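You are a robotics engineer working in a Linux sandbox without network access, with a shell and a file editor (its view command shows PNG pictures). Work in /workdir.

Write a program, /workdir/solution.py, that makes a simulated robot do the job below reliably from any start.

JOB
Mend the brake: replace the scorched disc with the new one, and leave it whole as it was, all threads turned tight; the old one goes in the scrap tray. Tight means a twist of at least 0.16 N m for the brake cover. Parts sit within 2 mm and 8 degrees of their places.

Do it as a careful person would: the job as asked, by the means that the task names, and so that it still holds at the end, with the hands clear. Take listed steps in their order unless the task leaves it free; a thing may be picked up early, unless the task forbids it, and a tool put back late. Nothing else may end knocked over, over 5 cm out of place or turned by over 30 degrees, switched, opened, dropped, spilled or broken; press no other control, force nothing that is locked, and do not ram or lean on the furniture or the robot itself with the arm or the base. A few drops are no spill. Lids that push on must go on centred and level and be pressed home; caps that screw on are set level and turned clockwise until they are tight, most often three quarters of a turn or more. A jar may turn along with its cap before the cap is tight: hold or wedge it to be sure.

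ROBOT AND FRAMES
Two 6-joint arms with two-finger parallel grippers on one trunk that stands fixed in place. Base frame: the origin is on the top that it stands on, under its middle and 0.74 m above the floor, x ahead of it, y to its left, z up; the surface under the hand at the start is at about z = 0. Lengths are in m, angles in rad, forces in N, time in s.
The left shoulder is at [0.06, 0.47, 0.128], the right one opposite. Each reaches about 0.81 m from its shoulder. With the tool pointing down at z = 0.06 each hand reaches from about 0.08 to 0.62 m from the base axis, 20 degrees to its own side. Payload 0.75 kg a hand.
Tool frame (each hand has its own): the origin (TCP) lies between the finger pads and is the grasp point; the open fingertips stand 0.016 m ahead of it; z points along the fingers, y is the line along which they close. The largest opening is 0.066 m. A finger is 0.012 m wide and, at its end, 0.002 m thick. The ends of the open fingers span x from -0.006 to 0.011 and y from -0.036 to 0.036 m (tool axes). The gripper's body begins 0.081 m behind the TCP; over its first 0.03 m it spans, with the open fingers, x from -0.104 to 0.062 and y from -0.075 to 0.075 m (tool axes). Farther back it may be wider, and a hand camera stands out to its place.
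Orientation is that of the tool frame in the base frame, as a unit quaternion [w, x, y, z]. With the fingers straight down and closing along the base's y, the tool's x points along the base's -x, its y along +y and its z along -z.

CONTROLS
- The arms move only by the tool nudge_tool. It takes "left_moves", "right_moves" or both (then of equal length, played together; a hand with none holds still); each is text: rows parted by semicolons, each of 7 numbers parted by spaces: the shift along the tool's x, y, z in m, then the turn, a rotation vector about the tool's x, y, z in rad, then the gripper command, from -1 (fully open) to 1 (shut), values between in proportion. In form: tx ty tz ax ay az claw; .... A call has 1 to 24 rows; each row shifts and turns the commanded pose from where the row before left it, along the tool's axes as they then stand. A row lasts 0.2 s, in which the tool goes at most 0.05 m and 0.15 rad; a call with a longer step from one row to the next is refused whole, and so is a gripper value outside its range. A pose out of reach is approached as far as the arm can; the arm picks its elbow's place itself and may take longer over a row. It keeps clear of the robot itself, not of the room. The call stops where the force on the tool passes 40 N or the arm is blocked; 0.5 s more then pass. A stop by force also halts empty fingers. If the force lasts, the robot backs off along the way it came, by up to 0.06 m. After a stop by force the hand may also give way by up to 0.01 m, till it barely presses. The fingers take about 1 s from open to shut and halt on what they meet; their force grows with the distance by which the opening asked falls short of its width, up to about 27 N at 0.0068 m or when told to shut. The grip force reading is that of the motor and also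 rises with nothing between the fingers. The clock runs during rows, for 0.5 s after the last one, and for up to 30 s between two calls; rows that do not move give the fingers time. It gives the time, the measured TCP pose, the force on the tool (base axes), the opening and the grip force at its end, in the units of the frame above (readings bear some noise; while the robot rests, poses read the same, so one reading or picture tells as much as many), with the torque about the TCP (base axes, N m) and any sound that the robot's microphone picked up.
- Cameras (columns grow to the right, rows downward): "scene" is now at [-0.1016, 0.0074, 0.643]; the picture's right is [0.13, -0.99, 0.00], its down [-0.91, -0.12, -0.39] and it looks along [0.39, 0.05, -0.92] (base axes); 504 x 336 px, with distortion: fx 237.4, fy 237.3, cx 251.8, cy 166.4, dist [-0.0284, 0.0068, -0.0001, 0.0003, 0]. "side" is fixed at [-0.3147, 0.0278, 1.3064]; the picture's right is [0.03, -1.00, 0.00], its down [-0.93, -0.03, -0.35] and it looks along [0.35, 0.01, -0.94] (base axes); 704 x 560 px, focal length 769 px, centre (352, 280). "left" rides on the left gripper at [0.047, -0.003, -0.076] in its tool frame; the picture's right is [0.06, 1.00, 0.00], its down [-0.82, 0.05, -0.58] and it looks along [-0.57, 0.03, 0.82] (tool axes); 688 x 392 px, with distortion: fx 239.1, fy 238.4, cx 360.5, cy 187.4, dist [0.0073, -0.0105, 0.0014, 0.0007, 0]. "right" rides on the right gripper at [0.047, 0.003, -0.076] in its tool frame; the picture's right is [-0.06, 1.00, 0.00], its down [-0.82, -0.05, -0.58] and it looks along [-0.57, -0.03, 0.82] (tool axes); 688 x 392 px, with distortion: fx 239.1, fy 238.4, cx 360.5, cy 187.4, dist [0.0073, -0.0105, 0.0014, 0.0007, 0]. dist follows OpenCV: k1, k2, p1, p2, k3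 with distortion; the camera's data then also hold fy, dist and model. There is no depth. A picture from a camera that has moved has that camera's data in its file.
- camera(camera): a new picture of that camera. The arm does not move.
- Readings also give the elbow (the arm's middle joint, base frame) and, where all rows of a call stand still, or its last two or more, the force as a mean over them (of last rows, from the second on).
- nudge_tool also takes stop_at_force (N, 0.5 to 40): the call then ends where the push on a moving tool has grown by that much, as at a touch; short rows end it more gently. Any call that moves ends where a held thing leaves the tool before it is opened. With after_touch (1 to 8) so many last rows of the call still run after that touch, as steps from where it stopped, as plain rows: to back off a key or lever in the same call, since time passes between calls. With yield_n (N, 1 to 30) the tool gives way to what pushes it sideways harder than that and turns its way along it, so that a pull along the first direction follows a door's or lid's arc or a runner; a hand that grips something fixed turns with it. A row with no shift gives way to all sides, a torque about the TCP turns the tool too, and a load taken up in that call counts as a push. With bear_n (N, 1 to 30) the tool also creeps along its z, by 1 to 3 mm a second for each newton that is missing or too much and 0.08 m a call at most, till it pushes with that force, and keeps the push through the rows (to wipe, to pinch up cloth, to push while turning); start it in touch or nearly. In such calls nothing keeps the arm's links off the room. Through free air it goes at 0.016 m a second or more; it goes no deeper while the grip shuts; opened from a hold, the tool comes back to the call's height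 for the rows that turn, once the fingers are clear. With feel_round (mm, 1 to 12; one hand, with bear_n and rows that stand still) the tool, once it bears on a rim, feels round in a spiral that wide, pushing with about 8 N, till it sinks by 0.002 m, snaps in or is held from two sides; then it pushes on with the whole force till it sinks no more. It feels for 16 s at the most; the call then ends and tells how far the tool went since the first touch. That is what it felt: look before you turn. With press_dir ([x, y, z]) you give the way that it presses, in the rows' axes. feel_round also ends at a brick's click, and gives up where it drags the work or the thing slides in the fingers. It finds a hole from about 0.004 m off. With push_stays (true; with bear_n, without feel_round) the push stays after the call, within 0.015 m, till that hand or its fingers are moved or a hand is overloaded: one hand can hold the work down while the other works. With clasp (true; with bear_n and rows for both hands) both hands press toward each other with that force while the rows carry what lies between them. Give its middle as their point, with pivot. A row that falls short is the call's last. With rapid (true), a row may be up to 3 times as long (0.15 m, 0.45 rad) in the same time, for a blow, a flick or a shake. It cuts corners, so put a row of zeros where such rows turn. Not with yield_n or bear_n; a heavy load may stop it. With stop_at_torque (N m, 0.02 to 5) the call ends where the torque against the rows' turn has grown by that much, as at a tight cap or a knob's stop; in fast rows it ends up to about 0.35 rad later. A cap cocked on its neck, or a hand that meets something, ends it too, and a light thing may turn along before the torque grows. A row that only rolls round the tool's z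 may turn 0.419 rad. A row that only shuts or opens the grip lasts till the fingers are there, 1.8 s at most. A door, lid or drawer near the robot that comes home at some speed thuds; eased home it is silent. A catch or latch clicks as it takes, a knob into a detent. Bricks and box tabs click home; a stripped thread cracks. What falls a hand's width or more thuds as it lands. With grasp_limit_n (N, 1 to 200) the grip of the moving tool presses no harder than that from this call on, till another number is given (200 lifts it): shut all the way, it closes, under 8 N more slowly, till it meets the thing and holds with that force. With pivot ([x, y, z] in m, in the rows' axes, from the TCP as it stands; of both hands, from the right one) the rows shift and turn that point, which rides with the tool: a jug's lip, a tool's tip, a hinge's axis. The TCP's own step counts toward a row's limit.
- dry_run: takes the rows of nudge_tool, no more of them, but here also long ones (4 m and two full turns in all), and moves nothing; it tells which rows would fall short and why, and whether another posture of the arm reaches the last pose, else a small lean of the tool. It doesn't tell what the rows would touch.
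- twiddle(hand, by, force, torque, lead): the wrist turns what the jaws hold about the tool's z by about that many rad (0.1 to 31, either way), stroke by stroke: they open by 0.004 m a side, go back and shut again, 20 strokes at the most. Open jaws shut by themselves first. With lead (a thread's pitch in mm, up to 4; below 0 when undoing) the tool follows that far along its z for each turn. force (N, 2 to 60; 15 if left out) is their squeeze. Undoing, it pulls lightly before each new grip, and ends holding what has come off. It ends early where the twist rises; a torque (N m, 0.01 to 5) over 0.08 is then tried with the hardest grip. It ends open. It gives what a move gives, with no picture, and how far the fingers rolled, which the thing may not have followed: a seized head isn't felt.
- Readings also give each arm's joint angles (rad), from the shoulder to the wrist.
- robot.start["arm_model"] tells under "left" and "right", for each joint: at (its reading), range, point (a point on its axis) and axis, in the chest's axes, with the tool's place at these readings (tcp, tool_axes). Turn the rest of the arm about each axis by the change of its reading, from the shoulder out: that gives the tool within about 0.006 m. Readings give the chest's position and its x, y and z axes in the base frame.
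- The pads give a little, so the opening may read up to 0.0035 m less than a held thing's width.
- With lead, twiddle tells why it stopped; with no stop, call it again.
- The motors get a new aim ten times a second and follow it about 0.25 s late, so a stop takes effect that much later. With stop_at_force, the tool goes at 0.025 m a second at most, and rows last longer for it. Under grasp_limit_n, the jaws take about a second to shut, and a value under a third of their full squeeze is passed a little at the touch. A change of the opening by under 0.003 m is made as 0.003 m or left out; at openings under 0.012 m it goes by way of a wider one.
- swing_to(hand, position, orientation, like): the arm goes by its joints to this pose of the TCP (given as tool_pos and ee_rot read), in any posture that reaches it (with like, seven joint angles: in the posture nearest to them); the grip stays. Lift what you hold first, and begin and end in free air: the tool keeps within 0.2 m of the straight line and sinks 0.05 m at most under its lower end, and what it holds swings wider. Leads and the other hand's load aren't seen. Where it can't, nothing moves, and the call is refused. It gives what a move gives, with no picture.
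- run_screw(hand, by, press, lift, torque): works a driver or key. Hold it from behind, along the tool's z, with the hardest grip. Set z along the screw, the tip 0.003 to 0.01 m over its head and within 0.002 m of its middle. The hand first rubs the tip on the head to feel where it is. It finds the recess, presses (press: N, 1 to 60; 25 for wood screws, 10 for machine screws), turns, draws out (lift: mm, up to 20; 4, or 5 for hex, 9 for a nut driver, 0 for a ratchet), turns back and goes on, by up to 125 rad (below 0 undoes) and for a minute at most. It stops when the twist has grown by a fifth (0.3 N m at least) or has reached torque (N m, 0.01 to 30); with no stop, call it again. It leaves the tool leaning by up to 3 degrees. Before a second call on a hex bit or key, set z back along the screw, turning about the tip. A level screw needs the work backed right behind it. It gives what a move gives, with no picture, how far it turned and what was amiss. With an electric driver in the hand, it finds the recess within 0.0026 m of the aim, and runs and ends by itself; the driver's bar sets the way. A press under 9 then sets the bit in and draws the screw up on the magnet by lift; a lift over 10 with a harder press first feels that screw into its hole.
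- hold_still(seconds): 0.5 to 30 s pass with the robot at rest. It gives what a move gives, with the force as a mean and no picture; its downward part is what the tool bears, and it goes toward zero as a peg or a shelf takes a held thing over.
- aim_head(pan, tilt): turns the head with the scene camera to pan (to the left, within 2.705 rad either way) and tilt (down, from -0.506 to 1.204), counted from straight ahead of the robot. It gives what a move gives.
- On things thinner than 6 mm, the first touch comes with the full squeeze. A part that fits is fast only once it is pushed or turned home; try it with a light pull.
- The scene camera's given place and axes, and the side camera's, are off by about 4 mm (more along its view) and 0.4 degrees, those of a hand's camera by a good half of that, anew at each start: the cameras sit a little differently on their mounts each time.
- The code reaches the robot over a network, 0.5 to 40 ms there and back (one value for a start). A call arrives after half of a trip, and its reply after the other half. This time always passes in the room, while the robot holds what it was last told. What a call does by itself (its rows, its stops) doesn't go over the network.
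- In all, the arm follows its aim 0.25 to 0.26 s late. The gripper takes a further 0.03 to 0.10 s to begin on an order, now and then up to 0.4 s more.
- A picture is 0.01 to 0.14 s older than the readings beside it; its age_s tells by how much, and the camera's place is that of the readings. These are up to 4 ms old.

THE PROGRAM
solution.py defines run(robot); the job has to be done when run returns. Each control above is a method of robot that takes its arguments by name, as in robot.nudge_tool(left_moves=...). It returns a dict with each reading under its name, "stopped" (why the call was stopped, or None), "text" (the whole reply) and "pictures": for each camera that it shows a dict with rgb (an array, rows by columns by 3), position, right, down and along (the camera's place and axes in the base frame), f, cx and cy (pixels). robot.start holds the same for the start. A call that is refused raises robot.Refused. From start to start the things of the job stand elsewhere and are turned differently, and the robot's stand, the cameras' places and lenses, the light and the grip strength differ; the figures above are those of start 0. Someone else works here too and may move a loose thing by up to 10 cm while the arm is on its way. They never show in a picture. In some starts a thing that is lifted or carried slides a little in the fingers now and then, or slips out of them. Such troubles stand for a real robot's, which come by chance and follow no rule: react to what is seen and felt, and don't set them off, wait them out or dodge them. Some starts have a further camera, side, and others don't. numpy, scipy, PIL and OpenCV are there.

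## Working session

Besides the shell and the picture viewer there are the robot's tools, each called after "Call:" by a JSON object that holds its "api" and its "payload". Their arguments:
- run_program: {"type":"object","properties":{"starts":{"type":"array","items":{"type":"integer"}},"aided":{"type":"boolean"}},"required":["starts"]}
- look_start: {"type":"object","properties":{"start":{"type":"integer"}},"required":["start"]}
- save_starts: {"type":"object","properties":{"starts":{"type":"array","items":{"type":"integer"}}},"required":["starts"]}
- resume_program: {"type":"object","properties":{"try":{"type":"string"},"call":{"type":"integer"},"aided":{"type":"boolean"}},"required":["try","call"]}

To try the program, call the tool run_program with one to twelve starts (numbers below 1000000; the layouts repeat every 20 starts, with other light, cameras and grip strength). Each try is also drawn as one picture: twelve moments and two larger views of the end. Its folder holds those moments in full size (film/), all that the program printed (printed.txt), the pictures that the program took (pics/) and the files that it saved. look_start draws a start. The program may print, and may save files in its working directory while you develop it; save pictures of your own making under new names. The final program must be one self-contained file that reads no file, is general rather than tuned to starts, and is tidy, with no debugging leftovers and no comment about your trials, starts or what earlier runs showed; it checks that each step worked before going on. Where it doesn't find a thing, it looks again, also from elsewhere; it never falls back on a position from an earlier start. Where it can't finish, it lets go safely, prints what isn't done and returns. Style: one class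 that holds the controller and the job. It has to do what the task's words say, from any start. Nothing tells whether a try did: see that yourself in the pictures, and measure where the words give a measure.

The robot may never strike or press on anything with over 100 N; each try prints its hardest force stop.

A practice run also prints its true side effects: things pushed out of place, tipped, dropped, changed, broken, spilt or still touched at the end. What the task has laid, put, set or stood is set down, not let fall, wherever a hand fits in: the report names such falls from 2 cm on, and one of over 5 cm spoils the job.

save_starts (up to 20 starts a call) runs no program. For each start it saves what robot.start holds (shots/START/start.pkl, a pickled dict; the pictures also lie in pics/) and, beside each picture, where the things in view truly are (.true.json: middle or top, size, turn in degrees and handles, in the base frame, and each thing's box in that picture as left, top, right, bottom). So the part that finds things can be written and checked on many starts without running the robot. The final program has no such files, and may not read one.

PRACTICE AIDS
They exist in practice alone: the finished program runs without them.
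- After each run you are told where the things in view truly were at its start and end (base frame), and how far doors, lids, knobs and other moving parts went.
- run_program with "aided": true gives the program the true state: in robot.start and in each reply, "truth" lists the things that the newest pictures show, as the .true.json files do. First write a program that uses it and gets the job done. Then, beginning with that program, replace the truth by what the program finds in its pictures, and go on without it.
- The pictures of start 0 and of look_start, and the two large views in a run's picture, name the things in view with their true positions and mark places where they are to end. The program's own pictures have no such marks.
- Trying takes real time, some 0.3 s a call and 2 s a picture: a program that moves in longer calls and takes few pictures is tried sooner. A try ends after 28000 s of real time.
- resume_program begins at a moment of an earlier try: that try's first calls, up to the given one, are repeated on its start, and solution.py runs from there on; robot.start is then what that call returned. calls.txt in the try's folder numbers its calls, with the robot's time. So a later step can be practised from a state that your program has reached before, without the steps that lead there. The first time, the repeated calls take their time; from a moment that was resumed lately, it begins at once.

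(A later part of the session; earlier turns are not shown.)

```bash
cd /workdir; cat src/c_job.py
```

```text
class BrakeMender:
    """Steers both arms by what their cameras see, and does the job with them."""

    def __init__(self, robot):
        self.robot = robot
        self.readings = robot.start
        self.arms = [make_arm(robot.start, name) for name in ("left", "right")]
        self.things = make_things()
        self.brake, self.tray, self.leaflet, self.cover, self.magnet, self.old_disc, self.new_disc = self.things
        self.stack = [self.old_disc, self.magnet, self.cover]
        self.overview = None
        self.fixtures = [rod(DARK, 35, 0, 160), block(DARK, 150, 30, 0, 600, x=-180)]
        for arm in self.arms:
            x, y = arm.points[0, :2] / MM
            self.fixtures += [rod(DARK, 115, 0, 30, x, y), rod(DARK, 70, 0, 170, x, y)]

    # Readings

    def call(self, control, **arguments):
        self.readings = getattr(self.robot, control)(**arguments)
        return self.readings["stopped"]

    def read(self, arm, what):
        return np.array(self.readings[f"{arm.name}_{what}"])

    def read_pose(self, arm):
        spin = Rotation.from_quat(np.roll(self.read(arm, "ee_rot"), -1))
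        return pose(self.read(arm, "tool_pos"), spin.as_matrix())

    def joints(self, arm):
        return inverse(arm, self.read_pose(arm), self.read(arm, "joint angles")[JOINTS])

    def tool(self, arm):
        """The tool's true pose: the reading, corrected by what the hand's camera last showed."""
        read = self.read_pose(arm)
        return pose(read[:3, 3] + arm.shift, arm.twist @ read[:3, :3])

    def spot(self, arm):
        """The tool's x, y, z and yaw; the yaw counts whole turns of the wrist."""
        tool, angles = self.tool(arm), self.read(arm, "joint angles")
        rough = arm.side * (angles[6] - angles[0])
        return np.r_[tool[:3, 3], rough + wrap(yaw_of(tool @ DOWN) - rough)]

    def holds(self, arm, item):
        return abs(self.read(arm, "width") - item.width) < 0.0035

    # Motion

    def send(self, arm, rows, **options):
        text = ";".join(" ".join(f"{value:.6f}" for value in (*row, arm.claw)) for row in rows)
        stopped = self.call("nudge_tool", **{f"{arm.name}_moves": text}, **options)
        if arm.load is not None:
            item = arm.load
            item.pose = self.tool(arm) @ arm.grip
            if not self.holds(arm, item):
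                arm.load, item.site = None, "lost"
                raise RuntimeError(f"the {item.name} left the fingers")
        return stopped

    def shift_joints(self, arm, change, pace=0.03):
        """Move the commanded pose in a straight line by as much as this change of the joints does."""
        before = self.joints(arm)
        step = step_between(forward(arm, before)[0], forward(arm, before + change)[0])
        count = int(min(23, np.ceil(max(np.linalg.norm(step[:3]) / pace, np.linalg.norm(step[3:]) / 0.13, 1))))
        rows = [np.r_[turn(-step[3:] * i / count) @ step[:3], step[3:]] / count for i in range(count)]
        try:
            stopped = self.send(arm, rows + [np.zeros(6)])
        finally:
            lag = arm.play + change - (self.joints(arm) - before)
            arm.play = lag.clip(-SLACK, SLACK)
            arm.strain += lag - arm.play
        if stopped:
            arm.play, arm.strain = np.zeros(6), np.zeros(6)
            raise RuntimeError(f"the {arm.name} arm was stopped: {stopped}")

    def move(self, arm, target, pace=0.03):
        """One move toward a true pose. Each joint that has to turn is also sent through the slack
        that its friction leaves."""
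        now = self.joints(arm)
        miss = inverse(arm, pose(target[:3, 3] - arm.shift, arm.twist.T @ target[:3, :3]), now) - now
        lever = np.maximum(np.linalg.norm(forward(arm, now)[1][:3], axis=0), 0.08)
        wanted = np.where(np.abs(miss) * lever > 0.0003, miss + np.sign(miss) * SLACK,
                          arm.play.clip(-0.6 * SLACK, 0.6 * SLACK))
        self.shift_joints(arm, wanted - arm.play, pace)

    def strain(self, arm):
        """How far the command has run ahead of a tool that is held back, in base axes."""
        return forward(arm, self.joints(arm))[1][:3] @ arm.strain

    def relax(self, arm):
        """Take the command back to the tool, so that it neither pushes nor springs."""
        change, arm.play, arm.strain = -(arm.play + arm.strain), arm.play + arm.strain, np.zeros(6)
        self.shift_joints(arm, change)
        arm.strain = np.zeros(6)

    def settle(self, arm, target, within=0.0007, tries=10):
        """Bring the tool to a true pose; tells whether it got there."""
        for _ in range(tries):
            arm.strain = np.zeros(6)
            miss = step_between(target, self.tool(arm))
            if np.hypot(*miss[:2]) < within and abs(miss[2]) < within + 0.0006 and np.abs(miss[3:]).max() < 0.012:
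                return True
            self.move(arm, target, 0.015)
            if np.linalg.norm(self.strain(arm)) > 0.01:
                self.relax(arm)
                raise RuntimeError(f"the {arm.name} hand met something")
        return False

    def lower(self, arm, target, firm=0.004, free=np.inf):
        """Go down toward a pose in short steps until the tool bears on something; tells whether it
        does. After `free` m the work guides the tool, and its place is no longer corrected."""
        arm.strain = np.zeros(6)
        top = self.tool(arm)[2, 3]
        for _ in range(40):
            tool = self.tool(arm)
            if tool[2, 3] < target[2, 3]:
                return False
            goal = (target if top - tool[2, 3] < free else tool).copy()
            goal[2, 3] = tool[2, 3] - 0.003
            self.move(arm, goal)
            if tool[2, 3] - self.tool(arm)[2, 3] > 0.0018:
                arm.strain = np.zeros(6)
            elif -self.strain(arm)[2] > firm:
                return True
        return True

    def rise(self, arm, height, steps=1):
        """Go straight up by that much."""
        start = self.tool(arm)
        for share in np.arange(1, steps + 1) / steps:
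            self.move(arm, pose([0, 0, height * share]) @ start, 0.012)

    def roll(self, arm, angle, pace=0.4, **options):
        """Turn the hand counterclockwise, as seen from above; tells whether it was stopped."""
        count = int(np.ceil(abs(angle) / pace))
        for done in range(0, count, 24):
            if self.send(arm, [[0, 0, 0, 0, 0, -angle / count]] * min(24, count - done), **options):
                return True
        return False

    def set_jaws(self, arm, width):
        arm.claw = float(np.clip(1 - 2 * width / OPENING, -1, 1))
        self.send(arm, np.zeros((1, 6)))

    def gaps(self, points, skip):
        """The distance of each point from the nearest thing or fixed part of the robot."""
        bodies = [(item.bulk, item.pose) for item in self.things if item.pose is not None and item not in skip]
        return np.min([gap_to(solid, carry(inv(frame), points))
                       for bulk, frame in bodies + [(self.fixtures, np.eye(4))] for solid in bulk], axis=0)

    def room(self, arm, spots, skip=(), load=None):
        """For each hand spot, the least gap to the things around and to the arm's limits."""
        load = load or arm.load
        balls = hand_balls(max(self.read(arm, "width"), load.width + 0.012 if load else 0))
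        if load is not None:
            ring = np.arange(8) * np.pi / 4
            rim = np.c_[np.cos(ring), np.sin(ring)] * (load.radius - 0.006)
            balls = np.vstack([balls, np.c_[rim, np.full((8, 2), [load.hold - 0.006, 0.006])]])
        x, y, z = (balls[:, :3] @ DOWN[:3, :3]).T
        cos, sin = np.cos(spots[:, 3:]), np.sin(spots[:, 3:])
        points = np.stack([spots[:, :1] + cos * x - sin * y, spots[:, 1:2] + sin * x + cos * y, spots[:, 2:3] + z], -1)
        points = points.reshape(-1, 3)
        gaps = self.gaps(points, [load, *skip]).reshape(len(spots), -1) - balls[:, 3]
        return np.minimum(gaps.min(1), reach_left(arm, spots) + 0.015)

    def travel(self, arm, goal):
        """Go to a hand spot by the straight or once bent path that keeps clearest of things."""
        start, goal = self.spot(arm), np.array(goal, float)
        top = max(start[2], goal[2])
        bends = [(start + goal) / 2]
        for wide in (False, True):
            if wide:
                bends += [np.r_[(start + (goal - start) * share)[:2] + off, z, start[3] + (goal[3] - start[3]) * turned]
                          for share in (0, 0.5, 1) for off in ((0, 0), (0.06, 0), (-0.06, 0), (0, 0.06 * arm.side))
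                          for z in (goal[2], top, top + 0.025, top + 0.06) for turned in (0, 0.5, 1)]
            via = np.array(bends)[:, None]
            shares = np.linspace(0.1, 1, 10)[:, None]
            paths = np.concatenate([start + (via - start) * shares, via + (goal - via) * shares], 1)
            tight = (0.025 - self.room(arm, paths.reshape(-1, 4))).clip(0).reshape(len(paths), -1)
            if tight.max() == 0:
                break
        length = np.linalg.norm(np.diff(paths, axis=1, prepend=np.tile(start, (len(paths), 1, 1)))
                                * [1, 1, 1, 0.05], axis=2).sum(1)
        best = np.argmin(length + 300 * (tight ** 2).sum(1))
        for corner in [bends[best]] * bool(best) + [goal]:
            count = int(np.ceil(abs(corner[3] - start[3]) / 2.6 + 1e-6))
            for share in np.arange(1, count + 1) / count:
                self.move(arm, level(start + (corner - start) * share) @ DOWN)
            start = corner
        arm.strain = np.zeros(6)

    def stand_by(self, arm):
        goal = np.r_[arm.points[0, :2] + [0.11, -0.14 * arm.side], 0.22, 0.0]
        if np.abs(self.spot(arm) - goal).max() > 0.04:
            self.travel(arm, goal)

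    # Sight

    def picture(self, camera):
        return make_view(self.robot.camera(camera=camera)["pictures"][camera])

    def look(self, arm):
        """A picture from the hand; what the hand holds is measured in it anew."""
        view = self.picture(arm.name)
        hide_fingers(view, arm.mount, self.read(arm, "width"))
        view.pose = self.tool(arm) @ inv(arm.mount)
        if arm.load is not None and arm.load is not self.old_disc:
            item = arm.load
            pads = pose([0, 0, item.hold - 0.008])
            fit = self.fit(view, item, item.pose, spread(0.001, 0.015, pads))
            if fit.score < 0.75:
                fit = max(fit, self.fit(view, item, item.pose, spread(0.004, 0.12, pads), 20), key=lambda f: f.score)
            if fit.score > 0.5:
                item.pose, arm.grip = fit.pose, inv(self.tool(arm)) @ fit.pose
        return view

    def fit(self, view, item, frame, cov, search=0):
        """Fit a thing to the picture near a pose. The brake is fitted with its uppermost part."""
        shape, apart = item.shape, [item, self.leaflet]
        if item is self.brake:
            apart += self.stack
            for top in self.stack[-1:]:
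                height = top.seat if top.pose is None else top.pose[2, 3]
                weight = 0.5 * (abs(height - top.seat) < 0.0007)
                shape = shape + [SimpleNamespace(**{**vars(solid), "low": solid.low + height, "high": solid.high + height,
                                                    "weight": solid.weight * weight})
                                 for solid in top.shape if solid.paint is not None]
        to_camera = inv(view.pose)
        others = [(other.shape, to_camera @ other.pose) for other in self.things if other.pose is not None
                  and other not in apart and np.hypot(*(other.pose - frame)[:2, 3]) < 0.16]
        fit = track(view, shape, to_camera @ frame, cov, others, search,
                    reaches=(10, 7, 5, 3, 2, 2) if search > 12 else (5, 4, 3, 2, 2))
        fit.pose = view.pose @ fit.pose
        return fit

    def correct(self, arm, view, change):
        """Take up that the hand truly lies elsewhere than was thought."""
        tool, read = change @ self.tool(arm), self.read_pose(arm)
        arm.shift, arm.twist = tool[:3, 3] - read[:3, 3], tool[:3, :3] @ read[:3, :3].T
        view.pose = change @ view.pose
        if arm.load is not None:
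            arm.load.pose = tool @ arm.grip

    def sight_brake(self, arm):
        """Find the hand's true pose from the sight of the brake."""
        view = self.look(arm)
        wrist = inv(self.brake.pose) @ self.tool(arm) @ pose([0, 0, -0.1])
        fits = []
        if arm.at_brake is not None:
            fits.append(self.fit(view, self.brake, self.brake.pose, spread(0.002, 0.015, wrist), 6))
        if not fits or fits[0].score < 0.7:
            fits.append(self.fit(view, self.brake, self.brake.pose, spread(0.008, 0.06, wrist), 45))
        best = max(fits, key=lambda fit: fit.score)
        if best.score < 0.55:
            raise RuntimeError("the brake isn't seen where it was")
        self.correct(arm, view, self.brake.pose @ inv(best.pose))
        arm.at_brake = (arm.shift, arm.twist)
        return view

    def sight_seated(self, view, item):
        """Measure how high a part lies on the brake; tells whether it lies there centred and level."""
        frame = self.brake.pose @ pose([0, 0, item.pose[2, 3]])
        fit = self.fit(view, item, frame, spread([0.0006, 0.0006, 0.004], [0.006, 0.006, 0.03]), 9)
        off = step_between(self.brake.pose, fit.pose)
        if fit.score < 0.6 or np.hypot(*off[:2]) > 0.003 or lean_of(fit.pose) > 0.06:
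            return False
        item.pose = self.brake.pose @ pose(off[:3])
        return True

    def candidates(self, view, item):
        """Upright poses for the patches that have a thing's colour and about its size."""
        found = []
        for hull, area in patches(view, paint_mask(view, item.paint), item.height / 2):
            (x, y), (long, short), angle = cv2.minAreaRect(hull)
            frame = level([x, y, 0, np.radians(angle + 90 * (short > long))])
            behind = self.leaflet.pose is not None and np.all(
                np.abs(carry(inv(self.leaflet.pose), [x, y, 0]) - [0.3, 0, 0])[:2] < [0.3, 0.26])
            if 0.45 < np.sqrt(area / np.pi) / item.radius < 1.7 and not behind and -0.25 < x < 0.65 and abs(y) < 0.6:
                found.append(frame)
        return found

    def find(self, view, item, near=None):
        """The best fit of a thing that stands on the table: near its last place, else anywhere in view."""
        wrist = view.pose if near is not None else None
        best = SimpleNamespace(score=0.0)
        for frame in [near] * (near is not None) + self.candidates(view, item):
            cov = spread([0.012, 0.012, 0.0], [0.0, 0.0, 0.2 * (item is self.tray) + 0.002])
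            cov += spread(0.003, 0.003) if wrist is None else spread(0.004, 0.025, inv(frame) @ wrist)
            fit = self.fit(view, item, frame, cov, 4 if wrist is None else 24)
            if item.key is not None and wrist is not None and fit.score > 0.3:
                spin = pose(axes=turn([0, 0, key_turn(view, item, inv(view.pose) @ fit.pose)]))
                fit = self.fit(view, item, fit.pose @ spin, spread(0.003, [0.025, 0.025, 0.05]))
            best = max(best, fit, key=lambda one: one.score)
            if best.score > 0.8:
                break
        return best

    def sight_loose(self, arm, item):
        """Measure a thing on the table from the hand; tells whether it was seen."""
        view = self.look(arm)
        fit = self.find(view, item, item.pose)
        if fit.score < (0.45 if item is self.tray else 0.6) or lean_of(fit.pose) > 0.16:
            return False
        item.pose = level([*fit.pose[:2, 3], 0, yaw_of(fit.pose)])
        if item is not self.tray:
            self.correct(arm, view, item.pose @ inv(fit.pose))
        return True

    def survey(self, wanted):
        """Find things with the head's camera, with both hands out of its way."""
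        for arm in self.arms:
            self.stand_by(arm)
        for pan, tilt in ((0, 1.15), (0.35, 1.2), (-0.35, 1.2), (0, 0.9)):
            self.call("aim_head", pan=pan, tilt=tilt)
            view = self.picture("scene")
            self.overview = self.overview or view
            wanted = [item for item in wanted if not self.find_from_head(view, item)]
            if not wanted:
                return
        raise RuntimeError(f"the {wanted[0].name} isn't to be seen")

    def find_from_head(self, view, item):
        if item is self.leaflet:
            item.pose = find_leaflet(view)
            return item.pose is not None
        if item is self.brake:
            fits = []
            for hull, area in patches(view, paint_mask(view, RED), 0.09):
                if 0.028 < np.sqrt(area / np.pi) < 0.06:
                    cov = spread([0.01, 0.01, 0.003], [0.002, 0.002, 0.15])
                    fits += [self.fit(view, item, level([*cv2.minAreaRect(hull)[0], 0, yaw]), cov)
                             for yaw in np.arange(-np.pi, 3.1, np.pi / 8)]
            fit = max(fits, key=lambda one: one.score, default=SimpleNamespace(score=0.0))
        else:
            fit = self.find(view, item)
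        if fit.score > 0.55:
            item.pose, item.site = level([*fit.pose[:2, 3], 0, yaw_of(fit.pose)]), "table"
        return fit.score > 0.55
```

```bash
cd /workdir; cat src/d_job.py; cat dev/debug.py; cat dev/build.sh dev/lg.sh; cat solution.py
```

```text
    # Handling

    def over(self, item, height, yaw):
        """The hand spot that far above its hold on a part."""
        return np.r_[item.pose[:2, 3], item.pose[2, 3] + item.hold + height, yaw]

    def holding(self, arm, frame):
        """The tool pose that puts what the hand holds at a frame."""
        return frame @ inv(arm.grip)

    def best_yaw(self, arm, place, yaws, cost, skip=(), load=None):
        """Of these yaws, the one with room for the hand at a place, the least cost and the least turning."""
        room = self.room(arm, np.c_[np.tile(place[:3], (len(yaws), 1)), yaws], skip, load)
        limit = reach_left(arm, np.c_[np.tile(place[:3], (len(yaws), 1)), yaws])
        return yaws[np.argmin(cost + ((0.03 - room).clip(0) / 0.01) ** 2 + 1e3 * (limit < limit.max() - 1e-9) * (limit < 0.03)
                              + 0.05 * np.abs(yaws - self.spot(arm)[3]))]

    def grasp_yaw(self, arm, item):
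        """Keyed parts are taken so that the fingers will come down beside the brake's pins."""
        yaws = yaw_of(item.pose) + np.radians(np.arange(-450, 450, 7.5))
        skew = np.abs(wrap(yaws - yaw_of(item.pose), item.period)) if item.period else 0 * yaws
        return self.best_yaw(arm, self.over(item, 0, 0), yaws, skew ** 2 + 100 * (skew > 1), [item])

    def brake_yaw(self, arm, height, offset=0.0, period=np.pi):
        yaws = yaw_of(self.brake.pose) + offset + period * np.arange(-6, 7)
        skew = wrap(yaws - yaw_of(self.brake.pose), np.pi)
        place = np.r_[self.brake.pose[:2, 3], height]
        return self.best_yaw(arm, place, yaws, skew ** 2 + 0.1 * np.abs(yaws), [self.brake, *self.stack])

    def go_to_brake(self, arm, height, yaw):
        if arm.at_brake is not None:
            arm.shift, arm.twist = arm.at_brake
        self.travel(arm, np.r_[self.brake.pose[:2, 3], height, yaw])
        return self.sight_brake(arm)

    def close_on(self, arm, item, yaw):
        self.settle(arm, level(self.over(item, 0, yaw)) @ DOWN, 0.001)
        self.set_jaws(arm, 0)
        if not self.holds(arm, item):
            raise RuntimeError(f"the fingers missed the {item.name}")
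        arm.load, arm.grip = item, inv(self.tool(arm)) @ item.pose
        arm.grip[1, 3] = 0

    def let_go(self, arm):
        """Open without pressing, first only a little, and draw the hand up clear."""
        item, arm.load = arm.load, None
        self.relax(arm)
        self.set_jaws(arm, item.width + 0.01)
        self.rise(arm, 0.028)
        self.set_jaws(arm, item.width + 0.024)

    def pick_up(self, arm, item):
        """Take a part from the table, following it if it has been moved."""
        self.set_jaws(arm, item.width + 0.024)
        yaw, height = self.grasp_yaw(arm, item), 0.06
        for _ in range(8):
            aimed = self.over(item, height, yaw)
            if height > 0.05:
                self.travel(arm, aimed)
            else:
                self.settle(arm, level(aimed) @ DOWN, 0.002)
            if not self.sight_loose(arm, item):
                item.site = "lost"
                raise RuntimeError(f"the {item.name} isn't where it was")
            off, turned = np.hypot(*(item.pose[:2, 3] - aimed[:2])), self.grasp_yaw(arm, item) - yaw
            if off < 0.006 and height < 0.05 and abs(turned) < 0.3:
                break
            height = 0.028 if off < 0.025 and abs(turned) < 0.3 else 0.06
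            yaw += turned
        else:
            raise RuntimeError(f"the hand didn't come over the {item.name}")
        self.close_on(arm, item, yaw)
        item.site = "hand"
        self.rise(arm, 0.025)
        self.look(arm)

    def grasp_on_brake(self, arm, item, yaw):
        self.set_jaws(arm, item.width + 0.024)
        self.go_to_brake(arm, item.pose[2, 3] + item.hold + 0.04, yaw)
        self.settle(arm, level(self.over(item, 0.026, yaw)) @ DOWN, 0.002)
        if not self.sight_seated(self.sight_brake(arm), item):
            raise RuntimeError(f"the {item.name} isn't seen on the brake")
        self.close_on(arm, item, yaw)

    def lift_off(self, arm, item):
        """Draw the uppermost part off the brake."""
        if item is self.cover:
            self.unscrew(arm)
        else:
            self.grasp_on_brake(arm, item, self.brake_yaw(arm, item.seat + item.hold))
        self.stack.remove(item)
        item.site = "hand"
        self.rise(arm, item.entry[0] + 0.014 - item.pose[2, 3], 4)
        self.look(arm)

    def stroke(self, arm):
        """The widest range of yaw through which the hand is free to turn the cover."""
        yaws = np.arange(-6.3, 6.3, 0.05)
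        spots = np.c_[np.tile(self.over(self.cover, 0, 0)[:3], (len(yaws), 1)), yaws]
        free = (self.room(arm, spots, [self.brake, *self.stack]) > 0.008) & (reach_left(arm, spots) > 0.02)
        run = max(np.split(yaws, np.flatnonzero(~free)), key=len)
        if len(run) < 12:
            raise RuntimeError("there is no room to turn the cover")
        return run[1], run[-1]

    def comes_free(self, arm):
        """Pull lightly at what the hand holds; tells whether it gives."""
        start = self.tool(arm)
        arm.strain = np.zeros(6)
        self.move(arm, pose([0, 0, 0.008]) @ start)
        if self.tool(arm)[2, 3] - start[2, 3] > 0.004:
            return True
        self.relax(arm)
        return False

    def unscrew(self, arm):
        low, high = self.stroke(arm)
        for _ in range(int(45 / (high - low)) + 1):
            self.grasp_on_brake(arm, self.cover, low)
            self.relax(arm)
            self.roll(arm, high - low)
            if self.comes_free(arm):
                return
            self.let_go(arm)
            self.roll(arm, low - high)
        raise RuntimeError("the cover doesn't come off")

    def set_down(self, arm, spot):
        """Lower what the hand holds till it stands at a spot (x, y, floor, the hand's yaw), and let go."""
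        item = arm.load
        frame = level(np.r_[spot[:3], yaw_of(item.pose) + spot[3] - self.spot(arm)[3]])
        self.settle(arm, self.holding(arm, pose([0, 0, 0.012]) @ frame), 0.003)
        if not self.lower(arm, self.holding(arm, pose([0, 0, -0.02]) @ frame)):
            raise RuntimeError(f"the {item.name} found nothing to stand on")
        item.pose, item.site = level([*item.pose[:2, 3], spot[2], yaw_of(item.pose)]), "table"
        self.let_go(arm)

    def parking(self, arm, item, near):
        """A hand spot where the table is bare and there is room to take the part up again."""
        grid = np.stack(np.meshgrid(np.arange(-0.04, 0.45, 0.02), np.arange(-0.38, 0.39, 0.02), 0), -1).reshape(-1, 3)
        bare = paint_mask(self.overview, TABLE)
        for angle in np.arange(8) * np.pi / 4:
            rim = grid + (item.radius + 0.02) * np.array([np.cos(angle), np.sin(angle), 0])
            grid = grid[sample(bare, project(self.overview, carry(inv(self.overview.pose), rim))) > 0]
        spots = np.vstack([np.c_[grid[:, :2], np.full((len(grid), 2), [item.hold, yaw])]
                           for yaw in np.arange(-2, 3) * np.pi / 2])
        gap = self.gaps(spots[:, :3] * [1, 1, 0], [item]) - item.radius
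        reach = reach_left(arm, spots + [0, 0, 0.06, 0])
        cost = np.hypot(*(spots[:, :2] - near).T) + 0.02 * np.abs(spots[:, 3]) + 4 * (0.065 - gap).clip(0)
        cost += 10 * (0.035 - self.room(arm, spots)).clip(0) + 10 * (0.03 - reach).clip(0)
        if not len(spots):
            raise RuntimeError(f"there is no place to put the {item.name}")
        return spots[cost.argmin()]

    def park(self, arm, near=None):
        item = arm.load
        spot = self.parking(arm, item, self.brake.pose[:2, 3] + [0, 0.1 * arm.side] if near is None else near)
        self.travel(arm, spot + [0, 0, 0.03, 0])
        self.look(arm)
        self.set_down(arm, spot * [1, 1, 0, 1])
        if not self.sight_loose(arm, item):
            item.site = "lost"

    def scrap(self, arm):
        """Set the scorched disc down in the middle of the tray."""
        item = arm.load
        for _ in range(4):
            place = self.tray.pose[:3, 3] + [0, 0, item.hold + 0.004]
            yaws = np.radians(np.arange(-360, 360, 15.0))
            yaw = self.best_yaw(arm, place, yaws, 0.1 * np.abs(yaws), [self.tray])
            self.travel(arm, np.r_[place + 0.04 * np.array([np.cos(yaw), np.sin(yaw), 0]) + [0, 0, 0.08], yaw])
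            if not self.sight_loose(arm, self.tray):
                self.survey([self.tray])
                continue
            place = self.tray.pose[:3, 3] + [0, 0, item.hold + 0.004]
            self.travel(arm, np.r_[place + [0, 0, 0.045], yaw])
            if self.sight_loose(arm, self.tray) and np.hypot(*(self.tray.pose[:2, 3] - place[:2])) < 0.015:
                break
        else:
            raise RuntimeError("the hand didn't come over the tray")
        self.set_down(arm, np.r_[self.tray.pose[:2, 3], 0.004, yaw])
        item.site = "tray"
        self.rise(arm, 0.03)

    def line_up(self, arm, frame, within):
        """Bring what the hand holds to a frame over the brake, checking by sight."""
        for _ in range(4):
            self.settle(arm, self.holding(arm, frame), within)
            self.sight_brake(arm)
            miss = step_between(frame, arm.load.pose)
            if np.hypot(*miss[:2]) < within + 0.0003 and np.abs(miss[3:]).max() < 0.02:
                return

    def put_on(self, arm):
        """Lower the held part on to the brake till it lies in its place, and let go."""
        item = arm.load
        offset = wrap(self.spot(arm)[3] - yaw_of(item.pose), item.period) if item.period else 0.0
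        yaw = self.brake_yaw(arm, item.seat + item.hold, offset, item.period or np.pi)
        self.go_to_brake(arm, item.entry[0] + item.hold + 0.018, yaw)
        turned = yaw_of(item.pose)
        if item.period:
            turned -= wrap(turned - yaw_of(self.brake.pose), item.period)
        foot = level([*self.brake.pose[:2, 3], 0, turned])
        depth = THREAD if item is self.cover else 0.0
        for _ in range(4):
            self.line_up(arm, pose([0, 0, item.entry[0] + 0.008]) @ foot, 0.001)
            self.line_up(arm, pose([0, 0, item.entry[1] + 0.004]) @ foot, 0.0005)
            self.lower(arm, self.holding(arm, pose([0, 0, item.seat - 0.006]) @ foot), free=0.007)
            self.sight_brake(arm)
            if item.pose[2, 3] < item.seat + depth + 0.002:
                break
            self.relax(arm)
            self.rise(arm, item.entry[0] + 0.008 - item.pose[2, 3], 2)
        else:
            raise RuntimeError(f"the {item.name} doesn't go down into its place")
        self.let_go(arm)
        self.stack.append(item)
        item.site = "brake"
        if not self.sight_seated(self.sight_brake(arm), item) or item.pose[2, 3] > item.seat + depth + 0.0018:
            raise RuntimeError(f"the {item.name} doesn't lie in its place")

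    def tighten(self, arm):
        """Turn the cover home in strokes, the last bit slowly, until the twist is well over what is asked."""
        low, high = self.stroke(arm)
        for _ in range(int(45 / (high - low)) + 1):
            self.grasp_on_brake(arm, self.cover, high)
            self.move(arm, pose([0, 0, -0.003]) @ self.tool(arm))
            rising = self.roll(arm, low - high, 0.2, stop_at_torque=0.16)
            while rising and self.spot(arm)[3] > low and self.read(arm, "ft_torque")[2] < TIGHT:
                self.roll(arm, -0.04)
            tight = rising and self.read(arm, "ft_torque")[2] >= TIGHT
            self.let_go(arm)
            if tight and self.sight_seated(self.sight_brake(arm), self.cover) and self.cover.pose[2, 3] < self.cover.seat + 0.0015:
                return
            self.roll(arm, high - self.spot(arm)[3])
        raise RuntimeError("the cover doesn't get tight")

    # The job

    def prepare(self):
        for arm in self.arms:
            view = make_view(self.robot.start["pictures"][arm.name])
            mount = inv(view.pose) @ self.read_pose(arm)
            first = fit_fingers(view, mount, self.read(arm, "width"))
            self.stand_by(arm)
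            second = fit_fingers(self.picture(arm.name), mount, self.read(arm, "width"))
            arm.mount = max(first, second, key=lambda fit: fit[1])[0]
        self.survey([self.leaflet, self.brake, self.tray, self.new_disc])
        for item in self.stack:
            item.pose, item.site = self.brake.pose @ pose([0, 0, item.seat]), "brake"

    def nearer(self, item):
        return min(self.arms, key=lambda arm: np.hypot(*(item.pose[:2, 3] - arm.points[0, :2])))

    def use(self, arm):
        for other in self.arms:
            if other is not arm:
                self.stand_by(other)
        return arm

    def take(self, arm, item):
        if item.site == "lost":
            self.survey([item])
        if item.site == "brake":
            self.lift_off(self.use(arm), item)
        elif item.site == "table":
            self.pick_up(self.use(arm), item)

    def steps(self):
        near, right, left = self.nearer(self.brake), self.nearer(self.tray), self.nearer(self.new_disc)
        return [(near, self.cover, self.park), (near, self.magnet, self.park), (right, self.old_disc, self.scrap),
                (left, self.new_disc, self.put_on), (near, self.magnet, self.put_on), (near, self.cover, self.put_on),
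                (near, None, self.tighten)]

    def do(self, arm, item, put):
        if item is not None:
            self.take(arm, item)
        put(arm)

    def mend(self):
        self.prepare()
        for step in self.steps():
            self.do(*step)
        for arm in self.arms:
            self.stand_by(arm)
import sys, pickle, time, traceback, os
sys.path.insert(0,'/workdir/dev')
from job import *
from draw import overlay
np.set_printoptions(precision=1,suppress=True,linewidth=200,sign=' ')
NAMES={'cover':'brake cover','magnet':'brake magnet','scorched disc':'scorched disc','new disc':'disc','tray':'scrap tray'}
class Rec:
    """robot proxy that counts calls"""
    def __init__(s,robot): s.r=robot; s.start=robot.start; s.Refused=robot.Refused; s.n=0; s.truth={}; s.last=robot.start
    def __getattr__(s,k):
        f=getattr(s.r,k)
        def g(**a):
            s.n+=1; r=f(**a)
            for t in r.get('truth') or []: s.truth[t['name']]=t
            if k=='camera': s.pic=r['pictures'][a['camera']]
            return r
        return g
class Debug(BrakeMender):
    depth=0; quiet=('move','send','shift_joints'); SAVE=True
    def __init__(s,robot):
        super().__init__(Rec(robot)); s.f=open('log.txt','a'); s.t0=time.time(); s.fits=[]; s.view=None; os.makedirs('o',exist_ok=True)
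    def log(s,*a):
        print('%4d'%s.robot.n,'  '*s.depth,*a,file=s.f,flush=True)
    def tr(s,item):
        t=s.robot.truth.get(NAMES.get(item.name))
        return '' if not t else 'T(%s y%s t%s)'%(' '.join('%d'%round(1000*x) for x in t['centre']),t['yaw'],t.get('tilt'))
    def rel(s,P):
        o=step_between(s.brake.pose,P) if s.brake.pose is not None else np.zeros(6)
        B=inv(s.brake.pose)@P if s.brake.pose is not None else P
        return '%s tilt%s yaw %.1f'%(B[:3,3]*1000,np.degrees(B[:2,2])*np.sign(B[2,2]),np.degrees(yaw_of(B)))
    def flush(s):
        if s.view is not None and s.SAVE:
            v=s.view; best={}
            for n,f in s.fits:
                if n not in best or f.score>best[n].score: best[n]=f
            H,W=v.hidden.shape
            im=overlay(v,list(best.values()),box=(0,0,W,H) if W<600 else (170,0,550,300),sc=2,label='%d '%s.vn+' '.join('%s %.2f'%(n,f.score) for n,f in best.items()))
            cv2.imwrite('o/%04d.jpg'%s.vn,im)
        s.view=None; s.fits=[]
    def picture(s,camera):
        s.flush(); v=super().picture(camera); s.view=v; s.vn=s.robot.n
        arm=[a for a in s.arms if a.name==camera]
        if s.SAVE: pickle.dump(dict(pic=s.robot.pic,r={k:x for k,x in s.readings.items() if k not in('pictures','text')},truth=dict(s.robot.truth),state=s.state()),open('o/%04d.pkl'%s.vn,'wb'))
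        return v
    def fit(s,view,item,frame,cov,search=0):
        f=super().fit(view,item,frame,cov,search); s.fits.append((item.name,f))
        if view.hidden.shape[1]>600: s.log('fit',item.name,'s%d'%search,'%.2f n%d'%(f.score,f.count),s.rel(f.pose),s.tr(item))
        return f
    def correct(s,arm,view,change):
        super().correct(arm,view,change)
        s.log('err',arm.shift*1000,np.degrees(turn_of(arm.twist)),'tool',s.rel(s.tool(arm)@DOWN),*(('load',s.rel(arm.load.pose),'grip',arm.grip[:3,3]*1000,np.degrees(arm.grip[:2,2])) if arm.load else ()))
    def send(s,arm,rows,**o):
        try: return super().send(arm,rows,**o)
        finally:
            r=s.readings; n=arm.name
            s.log('>',n[0],len(rows),s.rel(s.tool(arm)@DOWN),'F',np.array(r.get(n+'_mean force',r[n+'_wrist_force'])),'Mz %.2f'%r[n+'_ft_torque'][2],'w %.1f'%(1000*r[n+'_width']),'st',s.strain(arm)*1000,s.tr(arm.load) if arm.load else '',r['stopped'] or '',r.get('sound') or r.get('sounds') or '')
    def state(s):
        return dict(arms=s.arms,things=s.things,stack=s.stack,**{k:getattr(s,k) for k in getattr(s,'KEEP',()) if hasattr(s,k)})
    def save(s,tag):
        pickle.dump({**s.state(),'overview':s.overview},open('state_%d_%s.pkl'%(s.robot.n,tag),'wb'))
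    def restore(s,path):
        d=pickle.load(open(path,'rb')); fresh=make_things()
        for k,v in d.items(): setattr(s,k,v)
        for a,b in zip(s.things,fresh):
            for k,v in vars(b).items():
                if k not in('pose','site'): setattr(a,k,v)
        s.brake, s.tray, s.leaflet, s.cover, s.magnet, s.old_disc, s.new_disc = s.things
        if s.overview is None: s.overview=pickle.load(open([f for f in __import__('glob').glob(os.path.dirname(path)+'/../state_*')][0],'rb'))['overview']
    def guarded(s,f):
        try: f()
        except Exception:
            s.log(traceback.format_exc()); print(traceback.format_exc()[-600:])
        finally:
            s.flush(); print('calls',s.robot.n,'real %.0f'%(time.time()-s.t0))
def _wrap(name):
    base=getattr(BrakeMender,name)
    def f(s,*a,**k):
        if name in('take','put_on','tighten','scrap','park'): s.save(name)
        s.log('==',name,*[x.name for x in a if hasattr(x,'name')],'t=%.0f'%s.readings['time_s']); s.depth+=1
        try:
            r=base(s,*a,**k)
            if isinstance(r,(bool,np.bool_,float,tuple)): s.log('->',r)
            return r
        except RuntimeError as e:
            if not getattr(e,'told',0): s.log('!!',e); e.told=1
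            raise
        finally: s.depth-=1
    setattr(Debug,name,f)
for n in 'prepare survey take lift_off unscrew pick_up grasp_on_brake close_on let_go set_down park scrap put_on tighten line_up lower settle travel comes_free sight_seated sight_loose stroke recover'.split():
    if hasattr(BrakeMender,n): _wrap(n)
#!/bin/bash
cd /workdir; cat src/[a-d]_*.py > dev/job.py; python3 -m py_compile dev/job.py
#!/bin/bash
# lg.sh run from to  (call numbers)
awk -v a=$2 -v b=$3 '$1+0>=a && $1+0<=b && $1 ~ /^[0-9]+$/' /workdir/runs/$1/log.txt | grep -v "== settle\|-> True\|== travel\|== sight" | sed 's/   */ /g; s/\[ /[/g; s/ \]/]/g; s/st \[-\?0\. -\?0\. -\?0\.\]//' | cut -c1-${4:-170}
import sys; sys.path.insert(0,'/workdir/dev')
from debug import *
def run(robot):
    d=Debug(robot); d.guarded(d.mend)
```

```bash
cd /workdir; dev/lg.sh 015_start3 120 136; echo; dev/lg.sh 015_start5 0 10; cat dev/draw.py; cat dev/mont.py; python3 dev/mont.py v/a.png 2 0.8 - runs/015_start3/o/0135.jpg runs/015_start5/o/0009.jpg
```

```text
 120 > l 3 [-181.4 98.4 36.3] tilt[0.6 -0.1] yaw -1.5 F [-0.8 -0.8 -0.8] Mz 0.05 w 43.6  T(22 165 25 y-91.0 t0) 
 120 == lower left t=147
 121 > l 2 [-180.2 95.7 32.] tilt[0.8 -0.2] yaw -1.1 F [0.6 2.3 -1.1] Mz -0.02 w 43.6  T(23 162 20 y-91.0 t1) 
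 122 > l 2 [-179.2 99.2 27.4] tilt[0.6 -0.5] yaw -1.2 F [0.8 -0.3 0.] Mz -0.04 w 43.6  T(24 166 16 y-91.0 t1) 
 123 > l 2 [-179.7 96.8 26.] tilt[0.3 0.1] yaw -1.5 F [1.5 4.8 3.9] Mz -0.03 w 43.6  T(24 163 14 y-91.0 t0) 
 124 > l 2 [-180.2 95.2 25.8] tilt[0.7 0.2] yaw -1.2 F [0.9 9.1 13.3] Mz 0.00 w 43.6 st [-0.2 -0.8 -1.6] T(23 162 14 y-91.0 t0) 
 125 > l 2 [-180.4 94.4 25.4] tilt[0.7 0.6] yaw -1.2 F [1.3 3.4 20.7] Mz 0.09 w 43.6 st [-0.3 -1.7 -3.4] T(23 161 14 y-91.0 t0) 
 125 == let_go left t=152
 126 > l 2 [-180.4 94.4 25.4] tilt[0.6 0.6] yaw -1.2 F [-0.8 -3.3 -1.6] Mz -0.04 w 43.6  
 127 > l 1 [-180. 94.2 25.4] tilt[0.4 0.7] yaw -1.2 F [0.1 -3.6 -1.3] Mz -0.07 w 53.5  
 128 > l 4 [-180.7 93. 56.5] tilt[0.7 1.2] yaw -1.0 F [-0.8 0.3 -3.7] Mz 0.04 w 53.5  
 129 > l 1 [-180.1 92.5 57.4] tilt[0.4 1.2] yaw -1.1 F [0.4 0. -3.5] Mz 0.00 w 65.5  
 130 fit magnet s24 0.95 n249 [-181.3 94.7 -0.3] tilt[-0. -0.] yaw -1.1 T(23 161 14 y-91.0 t0)
 130 fit magnet s0 0.95 n249 [-181.3 94.7 -0.3] tilt[-0. -0.] yaw -1.1 T(23 161 14 y-91.0 t0)
 130 err [0.3 0.5 0.6] [0.6 0.3 2.9] tool [-180.1 92.6 57.7] tilt[0.5 1.2] yaw -1.1
 130 == take right scorched disc t=156
 131 > l 11 [-28.9 263.8 219.] tilt[1.1 1.6] yaw -1.0 F [0. -0.4 -2.5] Mz 0.04 w 65.5  
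 132 > l 2 [-26. 262.9 219.3] tilt[0.3 -0.1] yaw -1.5 F [-0.2 3. -2.6] Mz -0.04 w 65.5 st [1.2 -0. 3.2] 
 132 == lift_off right scorched disc t=160
 132 == grasp_on_brake right scorched disc t=160
 133 > r 1 [-44. -400.6 219.4] tilt[-0.4 -0.9] yaw -1.4 F [0.3 0.1 0.2] Mz 0.06 w 48.1  
 134 > r 15 [-1.6 0.6 119.6] tilt[0.1 0.6] yaw 0.0 F [-2.4 -12. -2.] Mz 0.07 w 48.1  
 135 fit brake s45 0.53 n249 [-1.5 19.2 3.3] tilt[-0.8 -2.7] yaw -4.3 
 135 !! the brake isn't seen where it was
 135 Traceback (most recent call last):

 0 == prepare t=0
 1 > l 12 [168.1 331.8 219.2] tilt[-0.5 1.1] yaw 0.2 F [0.6 -3.2 2.] Mz 0.07 w 65.9  
 3 > r 7 [167.7 -331.6 219.5] tilt[-0.1 -0.5] yaw -0.1 F [1.8 0.9 2.5] Mz 0.05 w 65.9  
 4 == survey t=5
 6 == take right cover t=6
 6 == lift_off right cover t=6
 6 == unscrew right t=6
 6 == stroke right t=6
 6 -> (np.float64(-1.5500000000000167), np.float64(4.249999999999962))
 6 == grasp_on_brake right cover t=6
 7 > r 1 [13.3 -299.4 218.9] tilt[-0.3 -0.6] yaw -0.3 F [1.9 1.4 1.8] Mz 0.06 w 65.9  
 8 > r 13 [2.7 1. 157.9] tilt[-0.4 0.6] yaw -89.0 F [-0.4 -4.1 -0.4] Mz 0.07 w 65.9  
 9 fit brake s45 0.28 n51 [23.1 -11.4 0.5] tilt[-4.2 0.9] yaw 1.6 
 9 !! the brake isn't seen where it was
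 9 Traceback (most recent call last):
import cv2, numpy as np
def overlay(view,fits,box=(190,0,510,260),sc=3,label=''):
    x0,y0,x1,y1=box
    im=cv2.resize(np.clip(view.rgb[y0:y1,x0:x1,::-1],0,255).astype(np.uint8),None,fx=sc,fy=sc,interpolation=cv2.INTER_CUBIC)
    m=cv2.resize(view.hidden[y0:y1,x0:x1],None,fx=sc,fy=sc,interpolation=cv2.INTER_NEAREST)
    cs,_=cv2.findContours(m,cv2.RETR_LIST,cv2.CHAIN_APPROX_SIMPLE); cv2.drawContours(im,cs,-1,(255,0,255),1)
    f=lambda p: tuple(int(v) for v in np.round((p-[x0,y0]+0.5)*sc-0.5))
    for r in fits:
        if not hasattr(r,'edge'): continue
        for p,t,e in zip(r.edge.pixels,r.trust,r.miss):
            cv2.circle(im,f(p),1,(0,255,0) if t>0.5 and abs(e)<1 else (0,255,255) if t>0.5 else (255,0,0),-1)
    cv2.putText(im,label,(3,14),0,0.5,(0,255,255),1)
    return im
def tile(ims,cols,out):
    ims=list(ims)
    while len(ims)%cols: ims.append(np.zeros_like(ims[0]))
    cv2.imwrite(out,np.vstack([np.hstack(ims[r:r+cols]) for r in range(0,len(ims),cols)]))
import sys, pickle, cv2, numpy as np, glob
# usage: mont.py out cols scale x0,y0,x1,y1 files...
def load(f):
    if f.endswith('.pkl'): return pickle.load(open(f,'rb'))['pic']['rgb'][:,:,::-1].copy()
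    return cv2.imread(f)
out,cols,sc,box=sys.argv[1],int(sys.argv[2]),float(sys.argv[3]),sys.argv[4]
ims=[]
for f in sys.argv[5:]:
    i=load(f)
    if box!='-':
        x0,y0,x1,y1=map(int,box.split(',')); i=i[y0:y1,x0:x1]
    i=cv2.resize(i,None,fx=sc,fy=sc,interpolation=cv2.INTER_CUBIC if sc>1 else cv2.INTER_AREA)
    cv2.putText(i,f.split('/')[-1][:-4],(3,14),0,0.5,(0,255,255),1); ims.append(i)
H=max(i.shape[0] for i in ims); W=max(i.shape[1] for i in ims)
ims=[cv2.copyMakeBorder(i,0,H-i.shape[0],0,W-i.shape[1],cv2.BORDER_CONSTANT) for i in ims]
while len(ims)%cols: ims.append(np.zeros_like(ims[0]))
cv2.imwrite(out,np.vstack([np.hstack(ims[r:r+cols]) for r in range(0,len(ims),cols)]))
```

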